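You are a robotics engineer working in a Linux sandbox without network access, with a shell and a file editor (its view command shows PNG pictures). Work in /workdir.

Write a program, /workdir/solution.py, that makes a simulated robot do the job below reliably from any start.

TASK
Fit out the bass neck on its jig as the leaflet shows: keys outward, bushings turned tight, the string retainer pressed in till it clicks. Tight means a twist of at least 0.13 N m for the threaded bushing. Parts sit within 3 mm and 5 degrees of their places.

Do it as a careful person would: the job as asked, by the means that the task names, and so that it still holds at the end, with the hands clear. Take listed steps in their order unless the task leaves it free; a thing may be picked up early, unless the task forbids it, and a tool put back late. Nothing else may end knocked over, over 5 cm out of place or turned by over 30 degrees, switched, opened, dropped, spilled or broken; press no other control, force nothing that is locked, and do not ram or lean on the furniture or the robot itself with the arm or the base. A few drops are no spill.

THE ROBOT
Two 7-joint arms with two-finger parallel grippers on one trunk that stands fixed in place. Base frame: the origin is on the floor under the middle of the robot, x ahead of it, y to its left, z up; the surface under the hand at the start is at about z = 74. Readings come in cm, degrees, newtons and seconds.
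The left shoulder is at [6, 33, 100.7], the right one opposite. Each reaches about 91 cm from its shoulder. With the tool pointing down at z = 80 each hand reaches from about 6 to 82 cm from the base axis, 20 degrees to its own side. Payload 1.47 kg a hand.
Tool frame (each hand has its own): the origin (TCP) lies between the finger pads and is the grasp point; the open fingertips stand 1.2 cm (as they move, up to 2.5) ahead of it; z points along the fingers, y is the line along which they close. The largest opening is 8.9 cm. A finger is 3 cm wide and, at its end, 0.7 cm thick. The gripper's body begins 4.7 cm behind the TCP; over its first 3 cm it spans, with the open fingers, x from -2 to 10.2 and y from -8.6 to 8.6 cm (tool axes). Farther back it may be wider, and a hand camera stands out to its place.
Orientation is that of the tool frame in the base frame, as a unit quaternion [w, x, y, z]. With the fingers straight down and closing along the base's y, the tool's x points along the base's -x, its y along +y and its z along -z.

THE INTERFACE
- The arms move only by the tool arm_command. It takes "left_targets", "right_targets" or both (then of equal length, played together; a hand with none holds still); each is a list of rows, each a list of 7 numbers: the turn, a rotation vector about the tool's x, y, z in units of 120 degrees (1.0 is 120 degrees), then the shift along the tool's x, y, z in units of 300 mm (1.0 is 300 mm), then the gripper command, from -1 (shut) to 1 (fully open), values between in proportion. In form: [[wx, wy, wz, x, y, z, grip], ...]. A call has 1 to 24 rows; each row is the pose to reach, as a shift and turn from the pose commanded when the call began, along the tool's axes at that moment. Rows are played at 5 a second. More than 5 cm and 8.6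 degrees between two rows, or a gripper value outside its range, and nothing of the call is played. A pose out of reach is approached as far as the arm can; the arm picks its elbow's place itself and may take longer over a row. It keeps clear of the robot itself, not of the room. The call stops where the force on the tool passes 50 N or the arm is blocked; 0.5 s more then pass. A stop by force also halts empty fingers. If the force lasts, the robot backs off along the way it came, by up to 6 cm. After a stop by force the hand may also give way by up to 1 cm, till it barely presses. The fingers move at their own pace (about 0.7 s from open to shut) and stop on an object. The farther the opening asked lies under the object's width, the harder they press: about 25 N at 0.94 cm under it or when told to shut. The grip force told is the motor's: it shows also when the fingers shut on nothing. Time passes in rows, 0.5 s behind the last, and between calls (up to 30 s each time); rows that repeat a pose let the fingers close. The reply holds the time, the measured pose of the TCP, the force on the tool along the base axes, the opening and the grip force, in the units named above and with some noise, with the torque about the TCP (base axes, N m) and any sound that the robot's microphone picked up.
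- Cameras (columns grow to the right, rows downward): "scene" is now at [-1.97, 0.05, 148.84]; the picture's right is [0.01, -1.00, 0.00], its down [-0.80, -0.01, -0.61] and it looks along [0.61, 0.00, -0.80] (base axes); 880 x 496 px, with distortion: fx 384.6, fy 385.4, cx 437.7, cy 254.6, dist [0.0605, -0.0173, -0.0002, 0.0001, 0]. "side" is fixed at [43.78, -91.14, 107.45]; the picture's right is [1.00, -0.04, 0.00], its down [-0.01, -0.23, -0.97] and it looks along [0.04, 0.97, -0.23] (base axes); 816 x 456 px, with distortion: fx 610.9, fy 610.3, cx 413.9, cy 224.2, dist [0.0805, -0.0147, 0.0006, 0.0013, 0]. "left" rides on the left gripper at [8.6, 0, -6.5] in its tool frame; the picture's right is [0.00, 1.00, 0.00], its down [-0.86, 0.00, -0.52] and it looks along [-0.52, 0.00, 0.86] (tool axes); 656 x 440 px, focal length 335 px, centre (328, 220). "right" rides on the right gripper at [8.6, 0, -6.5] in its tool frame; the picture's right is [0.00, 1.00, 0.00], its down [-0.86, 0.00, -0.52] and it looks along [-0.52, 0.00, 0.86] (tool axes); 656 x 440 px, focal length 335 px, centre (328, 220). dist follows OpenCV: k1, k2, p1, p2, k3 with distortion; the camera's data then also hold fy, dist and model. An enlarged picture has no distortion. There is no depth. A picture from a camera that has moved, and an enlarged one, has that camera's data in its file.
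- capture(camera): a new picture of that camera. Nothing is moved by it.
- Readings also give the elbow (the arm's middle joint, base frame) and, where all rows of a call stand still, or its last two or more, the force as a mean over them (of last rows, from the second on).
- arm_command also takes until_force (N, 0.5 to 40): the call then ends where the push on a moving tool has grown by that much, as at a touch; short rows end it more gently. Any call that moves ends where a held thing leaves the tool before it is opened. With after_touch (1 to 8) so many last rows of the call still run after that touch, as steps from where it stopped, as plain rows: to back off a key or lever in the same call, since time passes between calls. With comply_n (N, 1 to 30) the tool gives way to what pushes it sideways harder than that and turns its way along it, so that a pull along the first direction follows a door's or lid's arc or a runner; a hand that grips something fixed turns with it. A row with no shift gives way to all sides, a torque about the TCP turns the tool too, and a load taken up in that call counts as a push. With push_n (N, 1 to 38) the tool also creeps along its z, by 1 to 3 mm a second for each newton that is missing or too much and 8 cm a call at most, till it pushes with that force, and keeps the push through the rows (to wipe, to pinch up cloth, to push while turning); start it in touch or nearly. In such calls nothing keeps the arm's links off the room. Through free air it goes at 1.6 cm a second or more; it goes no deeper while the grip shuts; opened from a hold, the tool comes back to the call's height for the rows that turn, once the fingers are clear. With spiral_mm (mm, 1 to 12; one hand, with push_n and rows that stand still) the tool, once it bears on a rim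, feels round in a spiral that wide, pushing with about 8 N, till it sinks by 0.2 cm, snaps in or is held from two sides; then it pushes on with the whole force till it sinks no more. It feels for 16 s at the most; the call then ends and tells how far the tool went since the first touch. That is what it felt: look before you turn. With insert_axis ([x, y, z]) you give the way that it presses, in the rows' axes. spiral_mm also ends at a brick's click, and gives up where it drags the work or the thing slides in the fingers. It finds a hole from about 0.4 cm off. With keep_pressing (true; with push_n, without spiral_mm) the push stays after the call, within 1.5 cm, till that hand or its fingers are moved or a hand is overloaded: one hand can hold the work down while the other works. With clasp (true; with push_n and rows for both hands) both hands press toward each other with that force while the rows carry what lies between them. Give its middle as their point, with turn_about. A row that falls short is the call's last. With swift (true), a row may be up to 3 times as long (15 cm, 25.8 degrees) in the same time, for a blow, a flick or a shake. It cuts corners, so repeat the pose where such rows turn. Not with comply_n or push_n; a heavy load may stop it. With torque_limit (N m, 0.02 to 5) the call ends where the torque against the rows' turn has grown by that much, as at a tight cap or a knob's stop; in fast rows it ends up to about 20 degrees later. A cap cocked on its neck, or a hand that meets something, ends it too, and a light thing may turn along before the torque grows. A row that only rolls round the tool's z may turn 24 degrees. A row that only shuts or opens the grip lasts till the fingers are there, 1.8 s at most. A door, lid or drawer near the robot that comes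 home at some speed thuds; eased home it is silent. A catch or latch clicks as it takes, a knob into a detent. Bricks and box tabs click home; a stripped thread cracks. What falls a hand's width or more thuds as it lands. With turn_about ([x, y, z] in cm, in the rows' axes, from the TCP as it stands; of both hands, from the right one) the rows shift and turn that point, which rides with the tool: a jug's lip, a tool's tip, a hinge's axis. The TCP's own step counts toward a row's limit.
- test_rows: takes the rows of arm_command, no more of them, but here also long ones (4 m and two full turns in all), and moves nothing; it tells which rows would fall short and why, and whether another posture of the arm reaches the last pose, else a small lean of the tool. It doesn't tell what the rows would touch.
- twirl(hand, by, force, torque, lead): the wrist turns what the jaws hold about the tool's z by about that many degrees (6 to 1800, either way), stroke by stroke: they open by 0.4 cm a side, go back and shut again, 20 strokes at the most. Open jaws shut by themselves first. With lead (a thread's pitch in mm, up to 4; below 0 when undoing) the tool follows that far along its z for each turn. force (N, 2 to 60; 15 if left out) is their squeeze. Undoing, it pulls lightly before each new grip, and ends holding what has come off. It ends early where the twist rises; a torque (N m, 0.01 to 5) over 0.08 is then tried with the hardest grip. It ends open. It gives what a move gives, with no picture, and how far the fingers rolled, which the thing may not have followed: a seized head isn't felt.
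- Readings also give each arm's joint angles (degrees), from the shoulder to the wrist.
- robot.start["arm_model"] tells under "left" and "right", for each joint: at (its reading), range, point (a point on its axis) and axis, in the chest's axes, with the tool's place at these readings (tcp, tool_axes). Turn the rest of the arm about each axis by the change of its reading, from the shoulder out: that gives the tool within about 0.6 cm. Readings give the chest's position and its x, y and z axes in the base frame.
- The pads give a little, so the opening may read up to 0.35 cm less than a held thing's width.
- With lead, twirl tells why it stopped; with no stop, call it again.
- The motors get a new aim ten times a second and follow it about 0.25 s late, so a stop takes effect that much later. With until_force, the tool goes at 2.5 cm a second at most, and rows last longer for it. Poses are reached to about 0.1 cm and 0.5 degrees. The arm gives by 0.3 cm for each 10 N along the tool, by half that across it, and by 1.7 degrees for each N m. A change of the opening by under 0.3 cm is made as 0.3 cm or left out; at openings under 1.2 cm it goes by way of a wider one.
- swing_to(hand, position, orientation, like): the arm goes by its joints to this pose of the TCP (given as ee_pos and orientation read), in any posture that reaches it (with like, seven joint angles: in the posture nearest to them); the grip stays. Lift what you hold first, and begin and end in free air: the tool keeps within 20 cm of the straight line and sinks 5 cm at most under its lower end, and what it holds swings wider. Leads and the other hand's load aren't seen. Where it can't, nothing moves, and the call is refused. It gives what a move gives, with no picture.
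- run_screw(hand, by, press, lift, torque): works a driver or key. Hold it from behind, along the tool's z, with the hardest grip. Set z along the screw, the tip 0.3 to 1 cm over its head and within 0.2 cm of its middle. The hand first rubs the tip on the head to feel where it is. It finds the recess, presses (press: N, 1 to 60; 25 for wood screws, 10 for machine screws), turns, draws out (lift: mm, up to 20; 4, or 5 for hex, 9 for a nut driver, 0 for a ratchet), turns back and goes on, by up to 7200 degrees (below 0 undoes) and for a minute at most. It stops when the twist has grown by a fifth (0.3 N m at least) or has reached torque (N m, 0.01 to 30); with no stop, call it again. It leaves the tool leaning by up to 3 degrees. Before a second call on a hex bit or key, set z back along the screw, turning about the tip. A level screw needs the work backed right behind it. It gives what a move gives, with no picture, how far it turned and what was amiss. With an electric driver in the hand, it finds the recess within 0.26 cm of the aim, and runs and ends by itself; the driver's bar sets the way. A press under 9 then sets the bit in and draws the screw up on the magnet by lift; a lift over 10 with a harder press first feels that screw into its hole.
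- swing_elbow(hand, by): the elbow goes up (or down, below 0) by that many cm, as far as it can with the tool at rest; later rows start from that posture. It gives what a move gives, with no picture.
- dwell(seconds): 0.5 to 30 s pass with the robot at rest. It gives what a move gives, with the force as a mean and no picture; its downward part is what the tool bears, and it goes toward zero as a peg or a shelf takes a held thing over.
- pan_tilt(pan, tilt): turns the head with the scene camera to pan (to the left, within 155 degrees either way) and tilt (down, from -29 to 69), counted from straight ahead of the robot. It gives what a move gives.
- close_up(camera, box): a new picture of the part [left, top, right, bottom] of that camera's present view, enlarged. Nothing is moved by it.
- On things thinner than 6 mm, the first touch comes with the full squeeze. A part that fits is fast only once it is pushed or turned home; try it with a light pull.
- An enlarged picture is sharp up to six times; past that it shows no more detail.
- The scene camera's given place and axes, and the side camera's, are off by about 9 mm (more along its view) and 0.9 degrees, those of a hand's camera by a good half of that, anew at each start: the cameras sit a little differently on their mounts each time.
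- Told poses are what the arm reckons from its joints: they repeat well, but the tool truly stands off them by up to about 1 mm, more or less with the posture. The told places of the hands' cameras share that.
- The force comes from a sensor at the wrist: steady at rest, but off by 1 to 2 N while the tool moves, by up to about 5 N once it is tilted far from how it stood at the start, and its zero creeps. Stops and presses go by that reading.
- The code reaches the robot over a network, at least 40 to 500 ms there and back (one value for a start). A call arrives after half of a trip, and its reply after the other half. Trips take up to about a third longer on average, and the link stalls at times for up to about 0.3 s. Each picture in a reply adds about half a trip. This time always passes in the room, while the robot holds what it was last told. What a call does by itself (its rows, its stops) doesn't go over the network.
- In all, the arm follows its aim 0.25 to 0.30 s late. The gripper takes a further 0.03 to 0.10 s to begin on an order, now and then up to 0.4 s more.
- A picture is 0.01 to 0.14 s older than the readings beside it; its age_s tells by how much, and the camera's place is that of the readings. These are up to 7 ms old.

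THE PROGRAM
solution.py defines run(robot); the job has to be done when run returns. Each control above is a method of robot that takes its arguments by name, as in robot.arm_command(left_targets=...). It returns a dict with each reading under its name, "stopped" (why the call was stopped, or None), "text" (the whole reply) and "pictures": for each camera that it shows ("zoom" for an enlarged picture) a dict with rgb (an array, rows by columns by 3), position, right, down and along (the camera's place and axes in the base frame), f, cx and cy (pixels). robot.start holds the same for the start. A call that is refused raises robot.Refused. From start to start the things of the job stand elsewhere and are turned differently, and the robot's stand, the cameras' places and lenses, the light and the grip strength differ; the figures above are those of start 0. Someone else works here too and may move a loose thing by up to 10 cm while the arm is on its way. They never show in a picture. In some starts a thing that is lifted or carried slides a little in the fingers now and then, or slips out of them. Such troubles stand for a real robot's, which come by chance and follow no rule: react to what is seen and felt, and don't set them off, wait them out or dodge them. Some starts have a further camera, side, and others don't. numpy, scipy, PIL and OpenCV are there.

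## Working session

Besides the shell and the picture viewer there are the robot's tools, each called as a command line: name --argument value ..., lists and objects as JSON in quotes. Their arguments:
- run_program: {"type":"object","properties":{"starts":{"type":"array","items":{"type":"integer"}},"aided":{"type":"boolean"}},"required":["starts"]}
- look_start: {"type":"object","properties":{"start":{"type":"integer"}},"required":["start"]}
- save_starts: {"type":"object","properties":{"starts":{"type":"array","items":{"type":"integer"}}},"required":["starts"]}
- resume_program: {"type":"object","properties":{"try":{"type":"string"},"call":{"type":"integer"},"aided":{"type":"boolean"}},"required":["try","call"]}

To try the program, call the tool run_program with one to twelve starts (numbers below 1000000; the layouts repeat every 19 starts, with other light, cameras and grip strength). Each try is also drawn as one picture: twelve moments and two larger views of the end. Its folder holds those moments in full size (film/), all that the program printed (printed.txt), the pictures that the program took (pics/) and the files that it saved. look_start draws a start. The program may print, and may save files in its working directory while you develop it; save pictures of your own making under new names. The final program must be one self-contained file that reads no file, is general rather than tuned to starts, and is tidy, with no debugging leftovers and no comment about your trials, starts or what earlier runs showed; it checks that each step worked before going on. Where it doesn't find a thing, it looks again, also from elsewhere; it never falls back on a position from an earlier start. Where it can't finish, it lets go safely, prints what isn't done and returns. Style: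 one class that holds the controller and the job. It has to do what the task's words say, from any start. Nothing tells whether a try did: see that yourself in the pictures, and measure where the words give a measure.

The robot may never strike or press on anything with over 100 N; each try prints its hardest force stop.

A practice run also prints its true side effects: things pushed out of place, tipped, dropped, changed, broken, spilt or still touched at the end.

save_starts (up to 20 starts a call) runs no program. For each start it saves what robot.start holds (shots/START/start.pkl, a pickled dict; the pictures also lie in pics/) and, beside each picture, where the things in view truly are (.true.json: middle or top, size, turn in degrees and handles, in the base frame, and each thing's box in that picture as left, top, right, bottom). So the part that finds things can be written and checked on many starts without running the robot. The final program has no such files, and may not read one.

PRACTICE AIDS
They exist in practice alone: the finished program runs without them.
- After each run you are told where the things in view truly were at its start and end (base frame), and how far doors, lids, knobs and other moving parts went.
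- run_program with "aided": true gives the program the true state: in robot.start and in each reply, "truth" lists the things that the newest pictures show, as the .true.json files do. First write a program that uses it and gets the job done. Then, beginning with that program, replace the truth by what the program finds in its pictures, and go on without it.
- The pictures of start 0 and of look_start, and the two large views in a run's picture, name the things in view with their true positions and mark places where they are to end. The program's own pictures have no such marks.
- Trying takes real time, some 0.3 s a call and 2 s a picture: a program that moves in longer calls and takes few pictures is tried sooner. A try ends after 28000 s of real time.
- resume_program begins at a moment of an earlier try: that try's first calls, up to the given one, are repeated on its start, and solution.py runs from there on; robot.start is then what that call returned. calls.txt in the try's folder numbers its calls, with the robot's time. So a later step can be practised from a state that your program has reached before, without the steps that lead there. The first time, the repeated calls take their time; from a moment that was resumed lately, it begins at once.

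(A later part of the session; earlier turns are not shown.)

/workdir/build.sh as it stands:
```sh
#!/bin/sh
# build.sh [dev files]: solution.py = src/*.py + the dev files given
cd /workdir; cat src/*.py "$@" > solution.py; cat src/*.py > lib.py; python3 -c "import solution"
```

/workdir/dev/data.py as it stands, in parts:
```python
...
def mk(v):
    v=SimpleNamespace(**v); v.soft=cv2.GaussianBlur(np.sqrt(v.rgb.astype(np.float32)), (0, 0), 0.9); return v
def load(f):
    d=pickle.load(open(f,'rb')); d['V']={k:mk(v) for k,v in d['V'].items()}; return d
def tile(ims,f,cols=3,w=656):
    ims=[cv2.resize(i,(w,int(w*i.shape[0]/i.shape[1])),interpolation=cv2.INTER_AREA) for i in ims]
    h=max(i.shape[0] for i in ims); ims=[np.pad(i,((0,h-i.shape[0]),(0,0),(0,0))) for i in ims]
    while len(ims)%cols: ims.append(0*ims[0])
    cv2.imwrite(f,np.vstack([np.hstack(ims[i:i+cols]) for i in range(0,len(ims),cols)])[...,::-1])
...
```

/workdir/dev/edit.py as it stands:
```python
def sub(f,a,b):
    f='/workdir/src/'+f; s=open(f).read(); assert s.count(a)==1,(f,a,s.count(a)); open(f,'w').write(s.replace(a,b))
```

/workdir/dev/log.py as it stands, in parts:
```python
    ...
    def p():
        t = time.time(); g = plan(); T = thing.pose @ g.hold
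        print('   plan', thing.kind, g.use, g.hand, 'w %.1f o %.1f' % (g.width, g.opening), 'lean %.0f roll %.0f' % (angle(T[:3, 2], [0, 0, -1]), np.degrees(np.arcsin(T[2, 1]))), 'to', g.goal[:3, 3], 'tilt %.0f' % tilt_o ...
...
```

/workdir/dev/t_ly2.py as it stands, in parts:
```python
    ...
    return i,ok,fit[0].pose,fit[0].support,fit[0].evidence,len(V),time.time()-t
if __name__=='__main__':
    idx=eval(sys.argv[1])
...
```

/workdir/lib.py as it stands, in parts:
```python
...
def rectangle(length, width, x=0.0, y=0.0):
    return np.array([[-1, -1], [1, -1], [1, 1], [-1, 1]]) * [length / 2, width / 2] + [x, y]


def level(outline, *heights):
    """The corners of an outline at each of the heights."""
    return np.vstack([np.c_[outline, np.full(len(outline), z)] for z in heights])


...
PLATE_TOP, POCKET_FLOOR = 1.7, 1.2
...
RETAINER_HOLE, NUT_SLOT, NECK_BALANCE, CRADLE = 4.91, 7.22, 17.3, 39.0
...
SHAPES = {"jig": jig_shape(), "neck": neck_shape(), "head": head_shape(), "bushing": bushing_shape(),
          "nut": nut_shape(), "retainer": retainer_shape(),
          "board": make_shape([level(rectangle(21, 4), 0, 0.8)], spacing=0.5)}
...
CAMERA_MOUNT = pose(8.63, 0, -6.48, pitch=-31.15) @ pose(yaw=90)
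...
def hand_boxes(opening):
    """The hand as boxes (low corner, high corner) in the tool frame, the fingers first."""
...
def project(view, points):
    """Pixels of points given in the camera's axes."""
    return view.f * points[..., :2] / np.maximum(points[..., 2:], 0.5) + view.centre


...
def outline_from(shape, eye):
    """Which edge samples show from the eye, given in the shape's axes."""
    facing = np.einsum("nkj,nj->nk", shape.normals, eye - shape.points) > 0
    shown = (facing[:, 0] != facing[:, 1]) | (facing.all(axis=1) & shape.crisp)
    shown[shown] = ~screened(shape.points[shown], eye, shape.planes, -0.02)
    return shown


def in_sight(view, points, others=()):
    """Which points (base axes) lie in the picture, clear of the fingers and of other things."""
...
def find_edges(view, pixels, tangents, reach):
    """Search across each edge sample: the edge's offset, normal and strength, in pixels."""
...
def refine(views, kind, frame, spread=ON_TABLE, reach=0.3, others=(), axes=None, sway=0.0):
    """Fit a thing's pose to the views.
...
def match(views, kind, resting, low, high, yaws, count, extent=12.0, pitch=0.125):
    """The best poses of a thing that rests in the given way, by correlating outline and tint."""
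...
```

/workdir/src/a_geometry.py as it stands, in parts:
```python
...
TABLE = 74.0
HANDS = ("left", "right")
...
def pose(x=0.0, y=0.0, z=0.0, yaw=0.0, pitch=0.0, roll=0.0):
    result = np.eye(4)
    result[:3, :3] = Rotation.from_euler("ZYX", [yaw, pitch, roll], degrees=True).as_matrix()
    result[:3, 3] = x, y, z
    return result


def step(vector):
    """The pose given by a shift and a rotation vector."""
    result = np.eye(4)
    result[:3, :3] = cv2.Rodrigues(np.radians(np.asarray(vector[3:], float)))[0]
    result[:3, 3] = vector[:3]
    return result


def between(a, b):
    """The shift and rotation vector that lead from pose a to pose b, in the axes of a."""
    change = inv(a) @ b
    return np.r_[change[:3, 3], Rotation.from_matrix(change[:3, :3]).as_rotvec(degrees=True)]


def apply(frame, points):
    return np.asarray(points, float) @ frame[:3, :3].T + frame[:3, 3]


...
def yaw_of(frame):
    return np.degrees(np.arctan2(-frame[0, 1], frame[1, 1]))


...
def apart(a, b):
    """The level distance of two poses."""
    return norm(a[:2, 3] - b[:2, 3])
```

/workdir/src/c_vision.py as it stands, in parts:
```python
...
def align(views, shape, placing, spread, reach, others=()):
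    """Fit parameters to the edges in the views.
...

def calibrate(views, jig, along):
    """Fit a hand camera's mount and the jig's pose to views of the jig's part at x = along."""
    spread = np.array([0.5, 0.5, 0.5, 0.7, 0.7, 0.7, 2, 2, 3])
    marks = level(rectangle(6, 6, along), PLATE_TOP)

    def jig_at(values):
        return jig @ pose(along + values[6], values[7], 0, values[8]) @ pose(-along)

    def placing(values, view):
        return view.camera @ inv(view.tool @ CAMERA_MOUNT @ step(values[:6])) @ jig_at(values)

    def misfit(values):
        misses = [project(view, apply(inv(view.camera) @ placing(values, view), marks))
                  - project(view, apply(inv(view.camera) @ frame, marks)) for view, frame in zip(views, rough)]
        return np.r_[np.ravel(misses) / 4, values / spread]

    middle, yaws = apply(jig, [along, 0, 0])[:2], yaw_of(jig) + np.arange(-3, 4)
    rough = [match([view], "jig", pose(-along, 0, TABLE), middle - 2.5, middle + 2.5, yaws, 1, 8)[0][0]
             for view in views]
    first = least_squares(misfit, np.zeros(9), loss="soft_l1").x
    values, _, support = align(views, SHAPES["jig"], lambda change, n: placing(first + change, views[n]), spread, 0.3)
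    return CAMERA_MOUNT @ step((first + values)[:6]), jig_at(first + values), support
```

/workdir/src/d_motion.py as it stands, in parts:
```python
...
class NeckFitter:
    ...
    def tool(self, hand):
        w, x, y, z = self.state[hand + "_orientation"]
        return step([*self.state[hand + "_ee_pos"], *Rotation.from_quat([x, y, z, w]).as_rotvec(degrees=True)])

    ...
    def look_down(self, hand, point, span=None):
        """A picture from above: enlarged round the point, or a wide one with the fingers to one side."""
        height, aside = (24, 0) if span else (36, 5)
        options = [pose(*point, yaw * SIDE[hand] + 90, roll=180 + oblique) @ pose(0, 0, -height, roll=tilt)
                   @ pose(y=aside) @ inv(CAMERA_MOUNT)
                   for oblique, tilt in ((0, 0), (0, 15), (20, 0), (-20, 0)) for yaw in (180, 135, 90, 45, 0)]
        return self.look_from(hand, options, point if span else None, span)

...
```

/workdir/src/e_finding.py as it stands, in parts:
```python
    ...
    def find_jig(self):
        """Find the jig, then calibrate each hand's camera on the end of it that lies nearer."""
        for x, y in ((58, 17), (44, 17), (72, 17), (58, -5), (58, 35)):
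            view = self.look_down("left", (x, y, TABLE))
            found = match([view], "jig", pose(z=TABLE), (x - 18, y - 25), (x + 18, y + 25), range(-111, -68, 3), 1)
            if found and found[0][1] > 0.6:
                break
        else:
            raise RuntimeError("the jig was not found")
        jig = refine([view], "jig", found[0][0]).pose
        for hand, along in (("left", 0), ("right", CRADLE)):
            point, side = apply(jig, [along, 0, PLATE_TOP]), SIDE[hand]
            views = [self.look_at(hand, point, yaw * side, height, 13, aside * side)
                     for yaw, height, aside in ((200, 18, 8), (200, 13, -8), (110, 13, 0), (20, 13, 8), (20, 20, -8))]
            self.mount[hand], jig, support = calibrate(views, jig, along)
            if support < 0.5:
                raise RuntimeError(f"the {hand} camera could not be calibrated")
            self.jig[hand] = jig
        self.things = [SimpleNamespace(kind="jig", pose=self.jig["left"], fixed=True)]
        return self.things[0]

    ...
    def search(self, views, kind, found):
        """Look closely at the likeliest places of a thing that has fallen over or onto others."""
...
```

View /tmp/a.png

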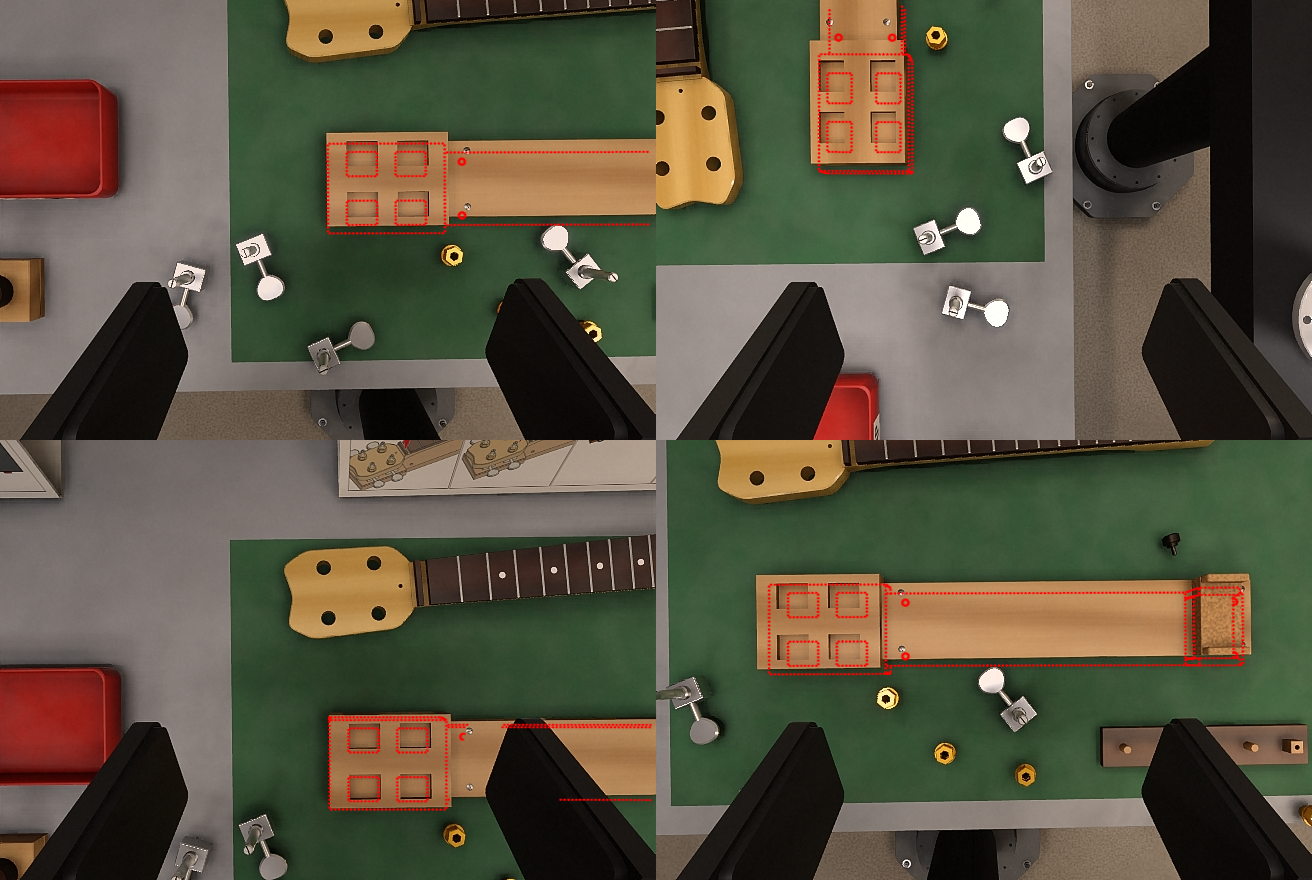

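```bash
cd /workdir/dev; cat > t_mount2.py <<'E'
from data import *
def fitrun(run, J0, names, z0):
    V=[mk(pickle.load(open(f'../runs/{run}/{n}.pkl','rb'))) for n in names]
    sh=SHAPES['jig']
    # edge correspondences from per-view 6-dof fits
    obs=[]
    for v in V:
        f=match([v],"jig",pose(z=TABLE+z0),J0[:2,3]-6,J0[:2,3]+6,range(-99,-80,1),1)
        r=refine([v],'jig',f[0][0],(1,1,2,3,3,3),0.4)
        T=r.pose
        s=outline_from(sh,apply(inv(T),v.camera[:3,3])); s[s]=in_sight(v,apply(T,sh.points[s]))
        P=sh.points[s]; C=inv(v.camera)@T
        px=project(v,apply(C,P)); tg=project(v,apply(C,P+0.01*sh.tangents[s]))-px; tg/=norm(tg,axis=1,keepdims=True)
        off,n,st=find_edges(v,px,tg,2)
        obs.append((v,P,px+off[:,None]*n,n,st)); print('  ',round(f[0][1],2),round(r.support,2),end='')
    print()
    for mode in ('mount','focal','both','both+k'):
        def res(p):
            out=[]
            for v,P,q,n,st in obs:
                cam=v.tool@CAMERA_MOUNT@step(p[:6]); X=apply(inv(cam)@J0@pose(p[6],p[7],0,p[8]),P)
                u=X[:,:2]/X[:,2:]; u=u*(1+p[10]*(u**2).sum(1,keepdims=True))
                out.append(st*((v.f*(1+p[9])*u+v.centre-q)*n).sum(1))
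            w=[0.1,0.1,1e3 if mode=='focal' else .1,.1,.1,.1,1,1,1,1e5 if mode=='mount' else 0.1,0.1 if 'k' in mode else 1e5]
            return np.r_[np.concatenate(out),p*w]
        r=least_squares(res,np.zeros(11),loss='soft_l1',f_scale=0.3)
        print(run,mode,'cost %.1f'%r.cost,r.x[:9],r.x[9:]*100)
N=['v003','v005','v007','v009','v011']
fitrun('030_start25',pose(56.3,11,74,-90),N,1.4)
fitrun('030_start26',pose(71.3,16,74,-90),N,1.6)
E
python3 t_mount2.py; grep -h "   jig" ../runs/0{2,3}*/log.txt | cut -c1-230 | tr -d 'array()' | tail -32; cat ../shots/25/pics/000_left.json; cat ../shots/24/pics/000_left.json
```

```text
   0.77 0.98   0.67 0.77   0.7 0.77   0.76 0.96   0.65 0.96
030_start25 mount cost 78.9 [-0.29  0.54  1.54 -0.35  0.43  0.39 -0.13 -0.    0.17] [ 0. -0.]
030_start25 focal cost 77.5 [-0.31  0.53 -0.   -0.35  0.46  0.39 -0.13 -0.    0.17] [ 4.69 -0.  ]
030_start25 both cost 77.5 [-0.32  0.53 -0.06 -0.35  0.46  0.39 -0.13 -0.    0.17] [ 4.87 -0.  ]
030_start25 both+k cost 77.5 [-0.31  0.52 -0.04 -0.36  0.45  0.39 -0.13 -0.    0.17] [ 4.81 -0.03]
   0.47 0.95   0.62 0.95   0.77 0.98   0.48 0.94   0.46 0.89
030_start26 mount cost 111.1 [ 0.06 -0.52  1.47 -0.29 -0.4  -0.45  0.23  0.2  -0.24] [ 0. -0.]
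030_start26 focal cost 104.9 [ 0.04 -0.42  0.   -0.13 -0.39 -0.43  0.22  0.18 -0.25] [4.59 0.  ]
030_start26 both cost 104.9 [ 0.04 -0.43  0.1  -0.14 -0.39 -0.43  0.22  0.18 -0.25] [4.27 0.  ]
030_start26 both+k cost 104.8 [ 0.04 -0.41  0.03 -0.11 -0.39 -0.43  0.21  0.18 -0.25] [4.46 0.07]
   jig [[56.19, 16.12], -89.95, [-0.11, -0.09,  0.12, -0.33,  0.28, -0.2 ], [56.41, 15.93], -90.06, [-0.28,  0.2 ,  0.11,  0.51, -0.3 ,  0.37]]
   jig [[51.27, 10.97], -90.25, [-0.66, -0.36, -0.44, -0.24, -0.63, -0.2 ], [51.16, 11.03], -89.83, [ 0.22, -0.07, -0.72, -0.36,  0.79, -0.31]]
   jig [[61.27, 25.97], -90.21, [-0.09,  0.01, -0.05, -0.22, -0.24,  0.39], [61.35, 25.91], -90.13, [0.21, 0.02, 0.64, 0.19, 0.33, 0.63]]
   jig [[56.3, 11. ], -89.89, [ 0.2 ,  0.06, -0.4 , -0.23,  0.01, -0.16], [55.94, 11.2 ], -89.55, [ 0.08, -0.25,  0.93,  0.33,  0.4 , -0.11]]
   jig [[61.32, 11.02], -89.98, [ 0.09,  0.06,  0.14, -0.38, -0.18, -0.48], [61.21, 11.05], -89.91, [ 0.04, -0.03, -0.71, -0.06, -0.13,  0.11]]
   jig [[61.33, 11.  ], -90.07, [ 0.4 ,  0.48,  0.05, -0.1 , -0.29,  0.23], [61.03, 11.09], -89.69, [-0.52, -0.42, -0.3 ,  0.01, -0.34, -0.3 ]]
   jig [[56.19, 16.12], -90.07, [-0.01, -0.03,  0.11, -0.13,  0.07, -0.14], [56.33, 15.95], -89.98, [-0.28,  0.17,  0.13,  0.42, -0.32,  0.36]]
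   jig [[51.29, 10.96], -90.11, [-0.71, -0.25, -0.46,  0.03, -0.5 , -0.31], [51.17, 11.05], -89.86, [ 0.15, -0.12, -0.72, -0.49,  0.93, -0.27]]
   jig [[56.29, 16.  ], -89.9, [ 0.25,  0.25,  0.08,  0.02, -0.48, -0.47], [56.28, 16.03], -89.95, [-0.16,  0.48,  0.1 ,  0.22, -0.28,  0.69]]
   jig [[61.25, 25.91], -90.29, [-0.09, -0.02, -0.08, -0.25, -0.22,  0.48], [61.26, 25.95], -90.0, [0.14, 0.02, 0.71, 0.18, 0.37, 0.52]]
   jig [[51.27, 26.02], -89.98, [-0.11,  0.23,  0.78, -0.1 ,  0.26,  0.59], [51.2 , 26.03], -89.87, [-0.03,  0.07, -0.44,  0.06,  0.17,  0.31]]
   jig [[61.33, 11.  ], -90.11, [ 0.45,  0.4 ,  0.05, -0.27, -0.36,  0.25], [61.1 , 11.04], -89.77, [-0.42, -0.35, -0.34,  0.17, -0.48, -0.26]]
   jig [[51.23, 26.15], -89.55, [ 0.84,  0.42,  0.47,  0.45,  0.4 , -0.23], [51.18, 26.05], -89.78, [-0.11, -0.31, -0.3 , -0.32, -0.72, -0.07]]
   jig [[61.28, 16.  ], -90.1, [-0.41,  0.13,  1.05,  0.14,  0.38,  0.39], [61.32, 16.06], -89.99, [-0.21, -0.2 ,  0.02,  0.01,  0.45, -0.06]]
   jig [[51.28, 16.05], -89.96, [ 0.56,  0.33, -0.83, -0.02, -0.57, -0.63], [51.3 , 16.01], -89.98, [ 0.04, -0.18, -0.63,  0.55,  0.64, -0.12]]
   jig [[51.29, 26.03], -90.07, [-0.09,  0.2 ,  0.76, -0.14,  0.24,  0.66], [51.33, 26.04], -90.03, [-0.03,  0.1 , -0.47,  0.09,  0.13,  0.43]]
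   jig [[56.19, 16.12], -89.86, [-0.07, -0.15,  0.12, -0.45,  0.21, -0.3 ], [56.54, 15.93], -90.27, [-0.2 ,  0.14,  0.16,  0.4 , -0.44,  0.57]]
   jig [[56.25, 10.98], -90.1, [ 0.36, -0.18, -0.2 , -0.16, -0.63,  0.26], [56.09, 11.04], -89.75, [-0.27,  0.25, -0.28, -0.46,  0.15, -0.03]]
   jig [[61.27, 11.  ], -90.15, [ 0.31,  0.02,  0.16,  0.61, -0.05, -0.33], [61.4 , 11.03], -90.07, [ 0.42,  0.41,  0.85,  0.04, -0.21, -0.05]]
   jig [[61.29, 16.  ], -90.05, [-0.23, -0.75,  0.03, -0.41,  0.32, -0.32], [61.4, 16. ], -90.11, [-0.55, -0.34,  1.12, -0.22,  0.05, -0.02]]
   jig [[51.32, 10.97], -89.95, [ 0.42,  0.1 ,  0.15, -0.39, -0.71, -0.33], [51.4 , 11.01], -90.17, [ 0.27, -0.04, -1.  , -0.05, -0.16, -0.49]]
   jig [[56.28, 10.99], -89.95, [ 0.28,  0.08, -0.42, -0.18, -0.16, -0.11], [55.89, 11.19], -89.48, [ 0.05, -0.23,  0.95,  0.37,  0.46, -0.15]]
   jig [[56.25, 10.95], -89.99, [ 0.42, -0.19, -0.18, -0.23, -0.73,  0.12], [56.2 , 11.06], -89.91, [-0.33,  0.31, -0.3 , -0.35,  0.29,  0.1 ]]
   jig [[41.3 , 16.02], -90.11, [ 0.11, -0.58,  1.35, -0.5 , -0.42, -0.4 ], [41.26, 15.99], -90.03, [-0.32, -0.35,  0.17,  0.16,  0.53, -0.25]]
   jig [[51.18, 16.09], -89.85, [0.2 , 0.77, 0.39, 0.64, 0.4 , 0.37], [51.25, 16.02], -89.92, [ 0.31, -0.45,  0.26,  0.32,  0.08,  0.49]]
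   jig [[51.27, 26.05], -90.17, [-0.05,  0.34,  0.73,  0.14,  0.15,  0.76], [51.21, 26.02], -89.87, [-0.02,  0.16, -0.41,  0.22,  0.14,  0.28]]
   jig [[56.29, 15.97], -90.09, [-0.24, -0.27, -0.28, -0.04,  0.4 ,  0.11], [56.26, 15.99], -90.01, [-0.36,  0.18,  0.91,  0.39,  0.24,  0.23]]
   jig [[61.21, 11.05], -89.91, [ 0.06,  0.16,  0.02,  0.06, -0.18,  0.15], [61.23, 11.09], -89.84, [-0.05, -0.04,  1.1 ,  0.25, -0.42,  0.14]]
   jig [[51.34, 25.94], -90.03, [ 0.42,  0.02,  0.74,  0.66,  0.35, -0.3 ], [51.07, 26.06], -89.79, [-0.32, -0.05,  0.55,  0.17,  0.14,  0.01]]
   jig [[61.26, 10.99], -90.15, [-0.32, -0.39, -0.87, -0.67,  0.06,  0.22], [61.35, 11.01], -89.98, [-0.29,  0.29, -0.07,  0.25,  0.75, -0.24]]
   jig [[61.36, 11.03], -90.04, [ 0.18,  0.31,  0.56,  0.48,  0.18, -0.38], [61.27, 11.03], -89.9, [-0.39, -0.14, -0.58,  0.16, -0.25, -0.04]]
   jig [[56.33, 15.96], -90.03, [ 0.22,  0.13, -0.2 , -0.13,  0.15,  0.35], [56.19, 16.  ], -89.85, [ 0.43,  0.18, -0.46, -0.18,  0.63,  0.19]]
{"position": [28.38, 13.21, 113.79], "right": [-0.0017, 1.0, 0.0021], "down": [0.8557, 0.0003, 0.5176], "along": [0.5176, 0.0028, -0.8557], "f": 334.6, "cx": 328.0, "cy": 220.0, "age_s": 0.034}{"position": [35.87, 12.24, 109.84], "right": [0.0002, 1.0, 0.001], "down": [0.8554, -0.0007, 0.5179], "along": [0.5179, 0.0008, -0.8554], "f": 334.6, "cx": 328.0, "cy": 220.0, "age_s": 0.034}
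```

```bash
cd /workdir/dev; cat > t_mount3.py <<'E'
from data import *
def fing(v,m,df,col,im):
    cam=CAMERA_MOUNT@step(m); w=SimpleNamespace(f=v.f*(1+df),centre=v.centre)
    for lo,hi in hand_boxes(8.87)[:2]:
        c=np.array(list(product(*zip(lo,hi)))); p=project(w,apply(inv(cam),c))
        cv2.polylines(im,[cv2.convexHull((p*16).astype(np.int32))],True,col,1,cv2.LINE_AA,4)
ims=[]
for run,a,b in (('030_start25',[-0.29,0.54,1.54,-.35,.43,.39],[-.31,.53,0,-.35,.46,.39]),('030_start26',[.06,-.52,1.47,-.29,-.4,-.45],[.04,-.42,0,-.13,-.39,-.43])):
    v=mk(pickle.load(open(f'../runs/{run}/v003.pkl','rb'))); im=(255*(v.rgb/255.)**0.5).astype(np.uint8)
    fing(v,a,0,(255,0,0),im); fing(v,b,0.046,(0,0,255),im); ims.append(im[200:])
tile(ims,'/tmp/a.png',1,1100)
E
python3 t_mount3.py
```

```text
(no output)
```

View /tmp/a.png

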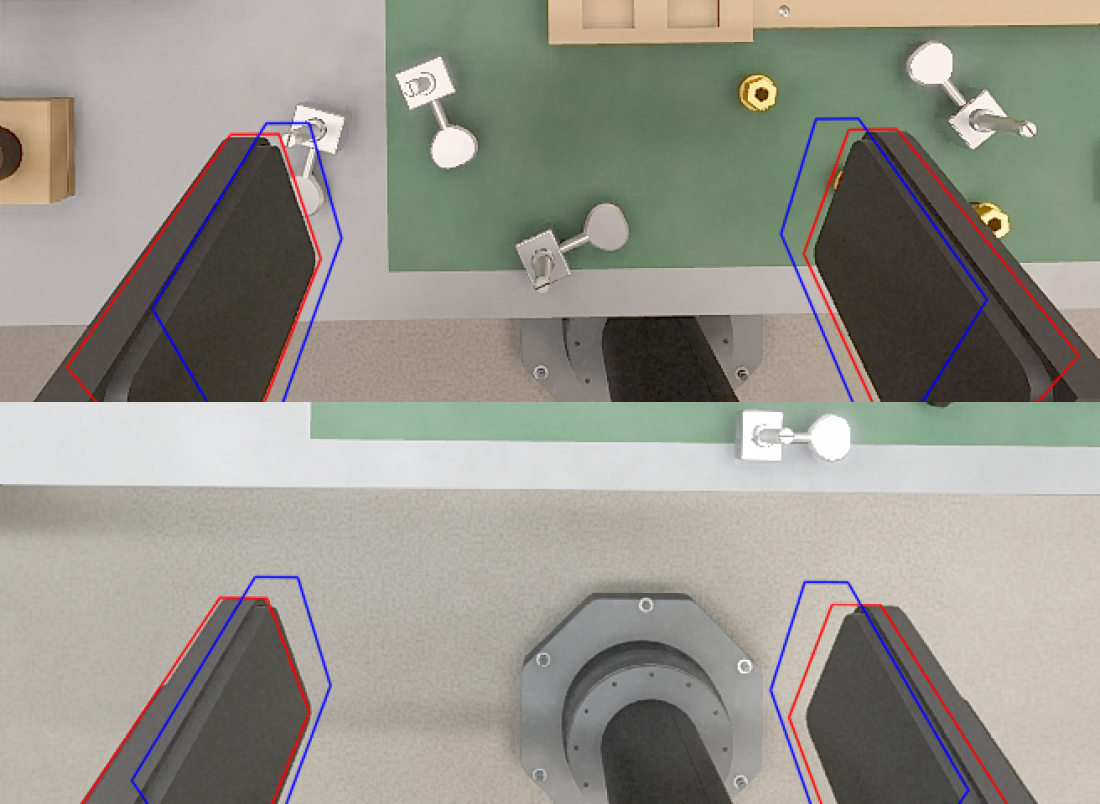

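```bash
cd /workdir/dev; cp -r ../src ../src_v2; python3 - <<'E'
from edit import sub
import re
s=open('../src/c_vision.py').read()
i=s.index('def calibrate(')
s=s[:i]+'''def remounted(view, mount):
    return SimpleNamespace(**{**vars(view), "camera": view.tool @ mount})


def match_jig(views, along, middle, reach, yaws, extent):
    """Match the jig's part at x = along in each view, with the camera at each likely place along its line of sight.

    Returns the best trial: its mean score, the camera's mount and the jig's pose in each view.
    """
    trials = []
    for ahead in np.linspace(-2.4, 2.4, 7):
        mount = CAMERA_MOUNT @ pose(z=ahead)
        found = [each for view in views for each in match([remounted(view, mount)], "jig", pose(-along, 0, TABLE),
                                                          np.subtract(middle, reach), np.add(middle, reach),
                                                          yaws, 1, extent)]
        if len(found) == len(views):
            poses, scores = zip(*found)
            trials.append(SimpleNamespace(score=np.mean(scores), mount=mount, poses=poses))
    return max(trials, key=lambda trial: trial.score)


def calibrate(views, jig, along):
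    """Fit a hand camera's mount and the jig's pose to views of the jig's part at x = along."""
    spread = np.array([0.5, 0.5, 0.5, 0.7, 0.7, 0.7, 2, 2, 3])
    marks = level(rectangle(6, 6, along), PLATE_TOP)
    rough = match_jig(views, along, apply(jig, [along, 0, 0])[:2], 3.5, yaw_of(jig) + np.arange(-3, 4), 8)
    views = [remounted(view, rough.mount) for view in views]

    def jig_at(values):
        return jig @ pose(along + values[6], values[7], 0, values[8]) @ pose(-along)

    def placing(values, view):
        return view.camera @ inv(view.camera @ step(values[:6])) @ jig_at(values)

    def misfit(values):
        misses = [project(view, apply(inv(view.camera) @ placing(values, view), marks))
                  - project(view, apply(inv(view.camera) @ frame, marks)) for view, frame in zip(views, rough.poses)]
        return np.r_[np.ravel(misses) / 4, values / spread]

    first = least_squares(misfit, np.zeros(9), loss="soft_l1").x
    values, _, support = align(views, SHAPES["jig"], lambda change, n: placing(first + change, views[n]), spread, 0.3)
    return rough.mount @ step((first + values)[:6]), jig_at(first + values), support


'''
open('../src/c_vision.py','w').write(s)
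s=open('../src/e_finding.py').read()
i=s.index('        for x, y in ((58, 17)'); j=s.index('        for hand, along in (("left", 0)')
s=s[:i]+'''        sightings = []
        for x, y in ((58, 17), (72, 17), (44, 17), (58, -5), (58, 35)):
            view = self.look_down("left", (x, y, TABLE))
            sightings.append((match_jig([view], 0, (x, y), (18, 25), range(-111, -68, 3), 12), view))
            if sightings[-1][0].score > 0.65:
                break
        best, view = max(sightings, key=lambda sighting: sighting[0].score)
        fit = refine([remounted(view, best.mount)], "jig", best.poses[0])
        if fit.support < 0.5:
            raise RuntimeError("the jig was not found")
        jig, self.mount["left"] = fit.pose, best.mount
'''+s[j:]
open('../src/e_finding.py','w').write(s)
E
cd ..; ./build.sh dev/log.py; cd dev; cat > t_jig.py <<'E'
from data import *
import re
from multiprocessing import Pool
def one(run):
    log=open(run+'/log.txt').read()
    names=sorted(glob.glob(run+'/v*.pkl'))
    V=[mk(pickle.load(open(n,'rb'))) for n in names[:16]]
    out=[os.path.basename(run)]
    wide=[]
    for v in V:
        if v.f>340 or len(wide)==5: break
        wide.append(v)
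    t=time.time()
    for v in wide:
        x,y=v.camera[:2,3]+5*v.camera[:2,0]*0
        b=match_jig([v],0,(x+5,y),(18,25),range(-111,-68,3),12); fit=refine([remounted(v,b.mount)],'jig',b.poses[0])
        out.append('(%.2f %+.1f %.2f %s)'%(b.score,between(CAMERA_MOUNT,b.mount)[2],fit.support,fit.pose[:2,3].round(1)))
    out.append('%.1fs'%((time.time()-t)/len(wide)))
    if len(wide)<5:
        jig=fit.pose; rest=V[len(wide):]
        for views,along in ((rest[:5],0),(rest[5:10],CRADLE)):
            t=time.time(); m,jig,s=calibrate(views,jig,along); out.append('\n    %s %s %.2f sup %.2f %.1fs'%(between(CAMERA_MOUNT,m),jig[:2,3],yaw_of(jig),s,time.time()-t))
        out.append('\n  '+re.sub(r'array|[()]| +',' ',re.search('   jig .*',log).group(0)).replace('  ',' '))
    return ' '.join(out)
if __name__=='__main__':
    for o in Pool(4).map(one,sorted(glob.glob('../runs/030_*'))+sorted(glob.glob('../runs/02*start8'))[-1:]+sorted(glob.glob('../runs/02*start7'))[-1:]): print(o)
E
nproc; python3 t_jig.py
```

```text
2
030_start19 (0.75 -0.8 0.85 [56.1 15.9]) 4.9s 
    [-0.24 -0.27 -0.28 -0.04  0.4   0.11] [56.29 15.97] -90.09 sup 0.91 2.3s 
    [-0.36  0.18  0.91  0.39  0.24  0.23] [56.26 15.99] -90.01 sup 0.78 4.7s 
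   jig [  [56.29, 15.97] , -90.09,  [-0.24, -0.27, -0.28, -0.04, 0.4 , 0.11] ,  [56.26, 15.99] , -90.01,  [-0.36, 0.18, 0.91, 0.39, 0.24, 0.23] ]
030_start20 (0.74 +0.0 0.95 [61.3 11. ]) 5.6s 
    [ 0.06  0.16  0.02  0.06 -0.18  0.15] [61.21 11.05] -89.91 sup 0.92 2.2s 
    [-0.05 -0.04  1.1   0.25 -0.42  0.14] [61.23 11.09] -89.84 sup 0.82 4.8s 
   jig [  [61.21, 11.05] , -89.91,  [ 0.06, 0.16, 0.02, 0.06, -0.18, 0.15] ,  [61.23, 11.09] , -89.84,  [-0.05, -0.04, 1.1 , 0.25, -0.42, 0.14] ]
030_start21 (0.78 +0.8 0.96 [51.  26.6]) 6.1s 
    [ 0.42  0.02  0.74  0.66  0.35 -0.3 ] [51.34 25.94] -90.03 sup 0.93 2.2s 
    [-0.32 -0.05  0.55  0.17  0.14  0.01] [51.07 26.06] -89.79 sup 0.74 4.2s 
   jig [  [51.34, 25.94] , -90.03,  [ 0.42, 0.02, 0.74, 0.66, 0.35, -0.3 ] ,  [51.07, 26.06] , -89.79,  [-0.32, -0.05, 0.55, 0.17, 0.14, 0.01] ]
030_start22 (0.72 -0.8 0.95 [61.3 10.8]) 4.8s 
    [-0.32 -0.39 -0.87 -0.67  0.06  0.21] [61.26 10.99] -90.15 sup 0.93 1.0s 
    [-0.29  0.29 -0.07  0.25  0.75 -0.24] [61.35 11.01] -89.98 sup 0.80 4.6s 
   jig [  [61.26, 10.99] , -90.15,  [-0.32, -0.39, -0.87, -0.67, 0.06, 0.22] ,  [61.35, 11.01] , -89.98,  [-0.29, 0.29, -0.07, 0.25, 0.75, -0.24] ]
030_start23 (0.73 +0.8 0.81 [61.2 11.2]) 4.6s 
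    [ 0.18  0.31  0.56  0.48  0.18 -0.38] [61.36 11.03] -90.04 sup 0.95 1.2s 
    [-0.39 -0.14 -0.58  0.16 -0.25 -0.04] [61.27 11.03] -89.90 sup 0.75 4.5s 
   jig [  [61.36, 11.03] , -90.04,  [ 0.18, 0.31, 0.56, 0.48, 0.18, -0.38] ,  [61.27, 11.03] , -89.9,  [-0.39, -0.14, -0.58, 0.16, -0.25, -0.04] ]
030_start24 (0.74 +0.0 0.97 [56.5 16.3]) 5.7s 
    [ 0.22  0.13 -0.2  -0.13  0.15  0.35] [56.33 15.96] -90.03 sup 0.94 2.0s 
    [ 0.43  0.18 -0.46 -0.18  0.63  0.19] [56.19 16.  ] -89.85 sup 0.81 5.3s 
   jig [  [56.33, 15.96] , -90.03,  [ 0.22, 0.13, -0.2 , -0.13, 0.15, 0.35] ,  [56.19, 16. ] , -89.85,  [ 0.43, 0.18, -0.46, -0.18, 0.63, 0.19] ]
030_start25 (0.74 +1.6 0.98 [57.1 11.1]) (0.69 +1.6 0.77 [56.4 10.4]) (0.75 +1.6 0.79 [57.1 11. ]) (0.76 +1.6 0.90 [56.9 11.2]) (0.66 +0.8 0.95 [57.3 10.7]) 4.8s
030_start26 (0.47 +1.6 0.95 [71.2 15.4]) (0.26 +1.6 0.36 [66.  16.1]) (0.75 +1.6 0.98 [71.1 15.6]) (0.50 +1.6 0.94 [71.2 15.4]) (0.45 +1.6 0.89 [71.  15.4]) 4.3s
026_start8 (0.78 +1.6 0.83 [41.1 16. ]) 4.3s 
    [ 0.11 -0.58  1.35 -0.5  -0.41 -0.4 ] [41.3  16.02] -90.11 sup 0.93 1.2s 
    [-0.33 -0.35  0.18  0.16  0.53 -0.25] [41.27 15.99] -90.03 sup 0.78 5.0s 
   jig [  [41.3 , 16.02] , -90.11,  [ 0.11, -0.58, 1.35, -0.5 , -0.42, -0.4 ] ,  [41.26, 15.99] , -90.03,  [-0.32, -0.35, 0.17, 0.16, 0.53, -0.25] ]
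021_start7 (0.63 +0.0 0.96 [70.7 15.8]) 5.0s 
    [-0.01 -0.45  0.32  0.28 -0.34 -0.02] [71.26 16.01] -90.17 sup 0.94 2.0s 
    [ 0.05  0.05 -0.4   0.23  0.35 -0.11] [71.27 16.09] -89.90 sup 0.83 2.8s 
   jig [  [71.26, 16.01] , -90.17,  [-0.01, -0.45, 0.32, 0.28, -0.34, -0.02] ,  [71.27, 16.09] , -89.9,  [ 0.05, 0.05, -0.4 , 0.23, 0.35, -0.11] ]
```

```bash
cd /workdir/dev; cat > t_jig2.py <<'E'
from data import *
from multiprocessing import Pool
def one(a):
    run,seed=a
    rng=np.random.default_rng(seed)
    V=[mk(pickle.load(open(n,'rb'))) for n in sorted(glob.glob(run+'/v*.pkl'))[:11]]
    st=pickle.load(open(sorted(glob.glob(run+'/state*.pkl'))[1],'rb'))
    want={h:step(np.r_[rng.choice([-1,1],2)*rng.uniform(0.5,1.1,2),rng.choice([-1,1])*rng.uniform(1.4,2.3),rng.choice([-1,1],3)*rng.uniform(.4,1.1,3)]) for h in HANDS}
    for v in V:
        v.tool=v.tool@st['mount'][v.hand]@inv(CAMERA_MOUNT@want[v.hand]); v.camera=v.tool@CAMERA_MOUNT
    v=V[0]; out=[os.path.basename(run)]
    b=match_jig([v],0,(58,17),(18,25),range(-111,-68,3),12); fit=refine([remounted(v,b.mount)],'jig',b.poses[0]); jig=fit.pose
    out.append('(%.2f %.2f)'%(b.score,fit.support))
    for h,views,along in (('left',V[1:6],0),('right',V[6:11],CRADLE)):
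        m,jig,s=calibrate(views,jig,along); out.append('%s z%+.1f err %.2f %.2f jig %.2f sup %.2f |'%(h,want[h][2,3],norm(between(CAMERA_MOUNT@want[h],m)[:3]),norm(between(CAMERA_MOUNT@want[h],m)[3:]),apart(jig,st['jig'][h]),s))
    return ' '.join(out)
if __name__=='__main__':
    runs=[r for r in sorted(glob.glob('../runs/030_*')) if r[-2:] not in('25','26')]+sorted(glob.glob('../runs/02*start8'))[-1:]
    for o in Pool(2).map(one,[(r,s+10*i) for i,r in enumerate(runs) for s in range(5)]): print(o)
E
python3 t_jig2.py
```

```text
030_start19 (0.75 0.97) left z-2.1 err 0.00 0.00 jig 0.00 sup 0.91 | right z-1.4 err 0.00 0.01 jig 0.00 sup 0.78 |
030_start19 (0.74 0.97) left z+1.7 err 0.00 0.01 jig 0.00 sup 0.91 | right z+2.1 err 0.00 0.00 jig 0.00 sup 0.78 |
030_start19 (0.76 0.97) left z-1.9 err 0.00 0.00 jig 0.00 sup 0.91 | right z+2.0 err 0.00 0.00 jig 0.00 sup 0.78 |
030_start19 (0.74 0.97) left z+1.5 err 0.00 0.00 jig 0.00 sup 0.91 | right z-1.9 err 0.01 0.01 jig 0.00 sup 0.78 |
030_start19 (0.72 0.78) left z+1.9 err 0.00 0.00 jig 0.00 sup 0.91 | right z+2.1 err 0.00 0.00 jig 0.00 sup 0.78 |
030_start20 (0.73 0.86) left z+1.9 err 0.00 0.00 jig 0.00 sup 0.92 | right z+2.1 err 0.00 0.00 jig 0.00 sup 0.82 |
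030_start20 (0.69 0.92) left z+1.5 err 0.00 0.00 jig 0.00 sup 0.92 | right z-1.6 err 0.00 0.00 jig 0.00 sup 0.82 |
030_start20 (0.71 0.91) left z-1.7 err 0.00 0.00 jig 0.00 sup 0.92 | right z-1.6 err 0.00 0.00 jig 0.00 sup 0.82 |
030_start20 (0.70 0.95) left z+1.5 err 0.00 0.00 jig 0.00 sup 0.92 | right z+1.8 err 0.00 0.00 jig 0.00 sup 0.82 |
030_start20 (0.69 0.90) left z-2.0 err 0.00 0.00 jig 0.00 sup 0.92 | right z-2.1 err 0.00 0.00 jig 0.00 sup 0.83 |
030_start21 (0.69 0.81) left z-1.8 err 0.00 0.00 jig 0.00 sup 0.92 | right z+1.5 err 0.00 0.00 jig 0.00 sup 0.74 |
030_start21 (0.68 0.58) left z-2.0 err 0.00 0.00 jig 0.00 sup 0.92 | right z+1.6 err 0.00 0.00 jig 0.00 sup 0.74 |
030_start21 (0.72 0.81) left z-1.8 err 0.00 0.00 jig 0.00 sup 0.92 | right z-1.7 err 0.01 0.01 jig 0.00 sup 0.74 |
030_start21 (0.75 0.59) left z+2.0 err 0.00 0.00 jig 0.00 sup 0.92 | right z-1.8 err 0.00 0.01 jig 0.00 sup 0.74 |
030_start21 (0.71 0.60) left z-1.9 err 0.00 0.00 jig 0.00 sup 0.92 | right z+1.4 err 0.00 0.00 jig 0.00 sup 0.74 |
030_start22 (0.70 0.95) left z+2.1 err 0.00 0.00 jig 0.00 sup 0.93 | right z+1.8 err 0.00 0.00 jig 0.00 sup 0.80 |
030_start22 (0.67 0.85) left z-2.0 err 0.00 0.00 jig 0.00 sup 0.94 | right z-1.6 err 0.00 0.00 jig 0.00 sup 0.80 |
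030_start22 (0.69 0.94) left z-2.0 err 0.00 0.00 jig 0.00 sup 0.93 | right z+2.2 err 0.00 0.00 jig 0.00 sup 0.80 |
030_start22 (0.72 0.95) left z-1.9 err 0.00 0.00 jig 0.00 sup 0.94 | right z-1.7 err 0.00 0.01 jig 0.00 sup 0.79 |
030_start22 (0.69 0.95) left z-1.8 err 0.00 0.00 jig 0.00 sup 0.93 | right z-1.6 err 0.00 0.00 jig 0.00 sup 0.80 |
030_start23 (0.73 0.87) left z-2.0 err 0.00 0.00 jig 0.00 sup 0.95 | right z-1.4 err 0.00 0.00 jig 0.00 sup 0.75 |
030_start23 (0.74 0.92) left z-2.2 err 0.00 0.00 jig 0.00 sup 0.95 | right z-1.8 err 0.00 0.00 jig 0.00 sup 0.76 |
030_start23 (0.74 0.86) left z-1.5 err 0.00 0.00 jig 0.00 sup 0.95 | right z+2.1 err 0.00 0.00 jig 0.00 sup 0.75 |
030_start23 (0.72 0.96) left z-1.9 err 0.00 0.00 jig 0.00 sup 0.95 | right z-1.7 err 0.00 0.00 jig 0.00 sup 0.74 |
030_start23 (0.72 0.89) left z-1.5 err 0.00 0.00 jig 0.00 sup 0.95 | right z-2.2 err 0.00 0.00 jig 0.00 sup 0.75 |
030_start24 (0.73 0.96) left z-1.6 err 0.00 0.00 jig 0.00 sup 0.94 | right z-1.5 err 0.00 0.00 jig 0.00 sup 0.81 |
030_start24 (0.72 0.97) left z-2.1 err 0.00 0.00 jig 0.00 sup 0.94 | right z-2.1 err 0.00 0.00 jig 0.00 sup 0.81 |
030_start24 (0.72 0.97) left z+1.9 err 0.00 0.00 jig 0.00 sup 0.94 | right z-1.5 err 0.00 0.00 jig 0.00 sup 0.81 |
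030_start24 (0.70 0.97) left z+1.5 err 0.00 0.00 jig 0.00 sup 0.94 | right z-2.0 err 0.00 0.00 jig 0.00 sup 0.81 |
030_start24 (0.71 0.97) left z+1.5 err 0.00 0.00 jig 0.00 sup 0.94 | right z+1.6 err 0.00 0.00 jig 0.00 sup 0.81 |
026_start8 (0.77 0.77) left z+2.2 err 0.00 0.00 jig 0.00 sup 0.93 | right z-2.1 err 0.03 0.05 jig 0.02 sup 0.76 |
026_start8 (0.72 0.80) left z+1.8 err 0.00 0.00 jig 0.00 sup 0.93 | right z+2.0 err 0.00 0.00 jig 0.00 sup 0.78 |
026_start8 (0.72 0.77) left z-2.0 err 0.00 0.00 jig 0.00 sup 0.92 | right z-1.7 err 0.11 0.15 jig 0.05 sup 0.76 |
026_start8 (0.81 0.83) left z+1.6 err 0.00 0.00 jig 0.00 sup 0.93 | right z-1.7 err 0.11 0.16 jig 0.06 sup 0.76 |
026_start8 (0.78 0.81) left z-2.2 err 0.00 0.00 jig 0.00 sup 0.92 | right z+1.4 err 0.00 0.00 jig 0.00 sup 0.78 |
```

```bash
cd /workdir/dev; python3 - <<'E'
from edit import sub
sub('e_finding.py','''        fit = refine([remounted(view, best.mount)], "jig", best.poses[0])
        if fit.support < 0.5:
            raise RuntimeError("the jig was not found")
        jig, self.mount["left"] = fit.pose, best.mount
''','''        if best.score < 0.42:
            raise RuntimeError("the jig was not found")
        jig, self.mount["left"] = refine([remounted(view, best.mount)], "jig", best.poses[0]).pose, best.mount
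''')
E
cd ..; ./build.sh dev/log.py; for s in 22 23; do ./lg 030:$s "" 200 | grep -n -B14 -A6 "did not click\|not properly" | grep -v "fit_loosely\|things\|fit spot" | cut -c1-230; done
```

```text
cat: /workdir/runs/024_start22/log.txt: No such file or directory
cat: /workdir/runs/024_start23/log.txt: No such file or directory
```

```bash
cd /workdir; cat lg; for s in 22; do cat runs/030_start$s/log.txt | grep -B16 -A3 "did not click\|not properly" | grep -v "fit_loosely\|things\|fit spot" | sed 's/ q \[[^]]*\]//; s/ M \[[^]]*\]//' | cut -c1-200; done
```

```text
#!/bin/sh
# lg RUN[:start] [from-pattern] : compact log
R=$(echo $1 | cut -d: -f1); S=$(echo $1: | cut -d: -f2); [ -z "$S" ] && S='*'
cat /workdir/runs/$(printf %03d $R)_start$S/log.txt | sed -n "/${2:-.}/,\$p" | grep -v "swing<travel\|swing<park\|<rise\|genexpr\|move<travel" | sed 's/ arm_c//; s/ q \[.*\] M \[[^]]*\]//; s/stopped in row \([0-9]*\) ([a-z]* hand): /r\1 /; s/until_force/uf/; s/  */ /g; s/-0\. /0 /g; s/ 0\. / 0 /g' | cut -c1-${3:-200}
   best tighten_bushing bushing [308] sup 0.92 ev 13 [58.76  8.54 77.2 ] yaw 62.0 tilt 0 d [ 0.03  0.06 -0.02  0.    0.   20.58]
== fit_nut () call 308
   plan nut fit left w 0.6 o 1.8 lean 0 roll 0 to [61.25  3.77 78.08] tilt 0 0.0s
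#309 1285s move<rise arm_c l n=3  [58.74  8.51 88.02] yaw 31.4 tilt 0.2 w 2.64 F [0.3, 0.4, 0.3] 
#310 1288s swing<travel<look_from swing l n=0  [43.89 22.07 88.49] yaw 135.1 tilt 31.3 w 2.64 F [0.3, 0.3, 0.5] 
#312 1291s swing<travel<look_from swing l n=0  [46.75 16.04 87.47] yaw 90.2 tilt 0.3 w 2.64 F [0.4, 0.2, 0.1] 
   best inspect nut [311, 313] sup 0.99 ev 53 [46.8  19.24 74.  ] yaw 173.9 tilt 0 d [-0.05 -0.05  0.    0.    0.    0.  ]
   best inspect nut [311, 313] sup 0.99 ev 53 [46.81 19.24 74.  ] yaw 173.9 tilt 0 d [-0. -0.  0.  0.  0.  0.]
   plan nut fit left w 0.6 o 1.8 lean 0 roll 0 to [61.25  3.77 78.08] tilt 0 0.0s
#314 1296s swing<travel<take swing l n=0  [46.8  19.24 88.03] yaw -96.3 tilt 0.1 w 2.64 F [0.6, 0.5, 0.2] 
#315 1298s move<travel arm_c l n=3  [46.76 19.19 81.22] yaw -95.9 tilt 0.1 w 1.84 F [0.4, 0.2, 0.3] 
   fit take nut [316] sup 1.00 ev 28 [46.86 19.13 74.  ] yaw 173.9 tilt 0 d [-0.07  0.1   0.    0.    0.    0.02]
#317 1301s move<take arm_c l n=2 {'until_force': 5} [46.83 19.16 77.19] yaw -95.9 tilt 0.1 w 1.84 F [0.6, 0.2, 0.1] 
#318 1303s grip<take arm_c l n=2  [46.83 19.17 77.2 ] yaw -95.9 tilt 0.4 w 0.61 F [0.6, 0.4, 0.2] 
#319 1304s move<take arm_c l n=3  [46.84 19.15 78.42] yaw -95.9 tilt 0.4 w 0.61 F [0.5, 0.4, 0.0] 
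#320 1306s move<carry arm_c l n=16  [50.31 15.42 80.02] yaw -115.9 tilt 0.3 w 0.00 F [0.4, 0.5, 0.2] stopped in row 5 (left hand): the held thing left the tool
nut: the nut is not properly in the fingers
#321 1308s grip<release arm_c l n=2  [50.31 15.41 80.  ] yaw -115.8 tilt 0.2 w 0.99 F [0.5, 0.4, 0.1] 
#322 1309s move<rise arm_c l n=3  [50.34 15.35 88.04] yaw -115.8 tilt 0.2 w 0.99 F [0.5, 0.5, -0.1] 
== fit_nut () call 322
--
#409 1502s move<press arm_c l n=5  [61.15  6.12 82.6 ] yaw 179.8 tilt 0.4 w 0.00 F [0.5, 0.6, -0.3] 
#410 1508s press arm_c l n=24 {'until_force': 30} [61.15  6.04 80.44] yaw 179.8 tilt 0.4 w 0.00 F [0.6, 0.7, -0.1] 
#411 1510s move<press arm_c l n=3  [61.15  6.07 84.57] yaw 179.8 tilt 0.4 w 0.00 F [0.7, 0.6, -0.2] 
   -> press -1.12
#412 1511s move<press arm_c l n=2  [61.15  6.07 84.54] yaw 179.8 tilt 0.4 w 0.00 F [0.7, 0.5, -0.2] 
#413 1512s grip<press arm_c l n=2  [61.15  6.07 84.55] yaw 179.8 tilt 0.4 w 0.00 F [0.7, 0.5, -0.2] 
#414 1514s move<press arm_c l n=3  [61.18  6.08 82.61] yaw -179.8 tilt 0.5 w 0.00 F [0.5, 0.6, -0.1] 
#415 1520s press arm_c l n=24 {'until_force': 36} [61.2   6.07 80.38] yaw -179.8 tilt 0.5 w 0.00 F [0.2, 0.8, 2.2] 
#416 1521s move<press arm_c l n=3  [61.23  6.04 84.55] yaw -179.9 tilt 0.3 w 0.00 F [0.5, 0.5, 0.0] 
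   -> press -1.18
#417 1523s move<press arm_c l n=2  [61.22  6.04 84.52] yaw -179.9 tilt 0.3 w 0.00 F [0.4, 0.4, 0.0] 
#418 1524s grip<press arm_c l n=2  [61.22  6.04 84.52] yaw -179.9 tilt 0.3 w 0.00 F [0.4, 0.5, 0.0] 
#419 1526s move<press arm_c l n=3  [61.18  6.08 82.56] yaw -179.9 tilt 0.2 w 0.00 F [0.5, 0.6, -0.1] 
#420 1531s press arm_c l n=24 {'until_force': 40} [61.2   6.04 80.38] yaw -179.9 tilt 0.2 w 0.00 F [-1.0, 1.4, 3.4] 
#421 1533s move<press arm_c l n=3  [61.22  6.09 84.36] yaw 179.7 tilt 0.2 w 0.00 F [0.5, 0.5, 0.0] 
   -> press -1.18
retainer: the retainer did not click
#422 1534s move<rise arm_c l n=2  [61.19  6.12 88.01] yaw 179.7 tilt 0.2 w 0.00 F [0.6, 0.5, 0.0] 
== fit_retainer () call 422
== survey () call 422
```

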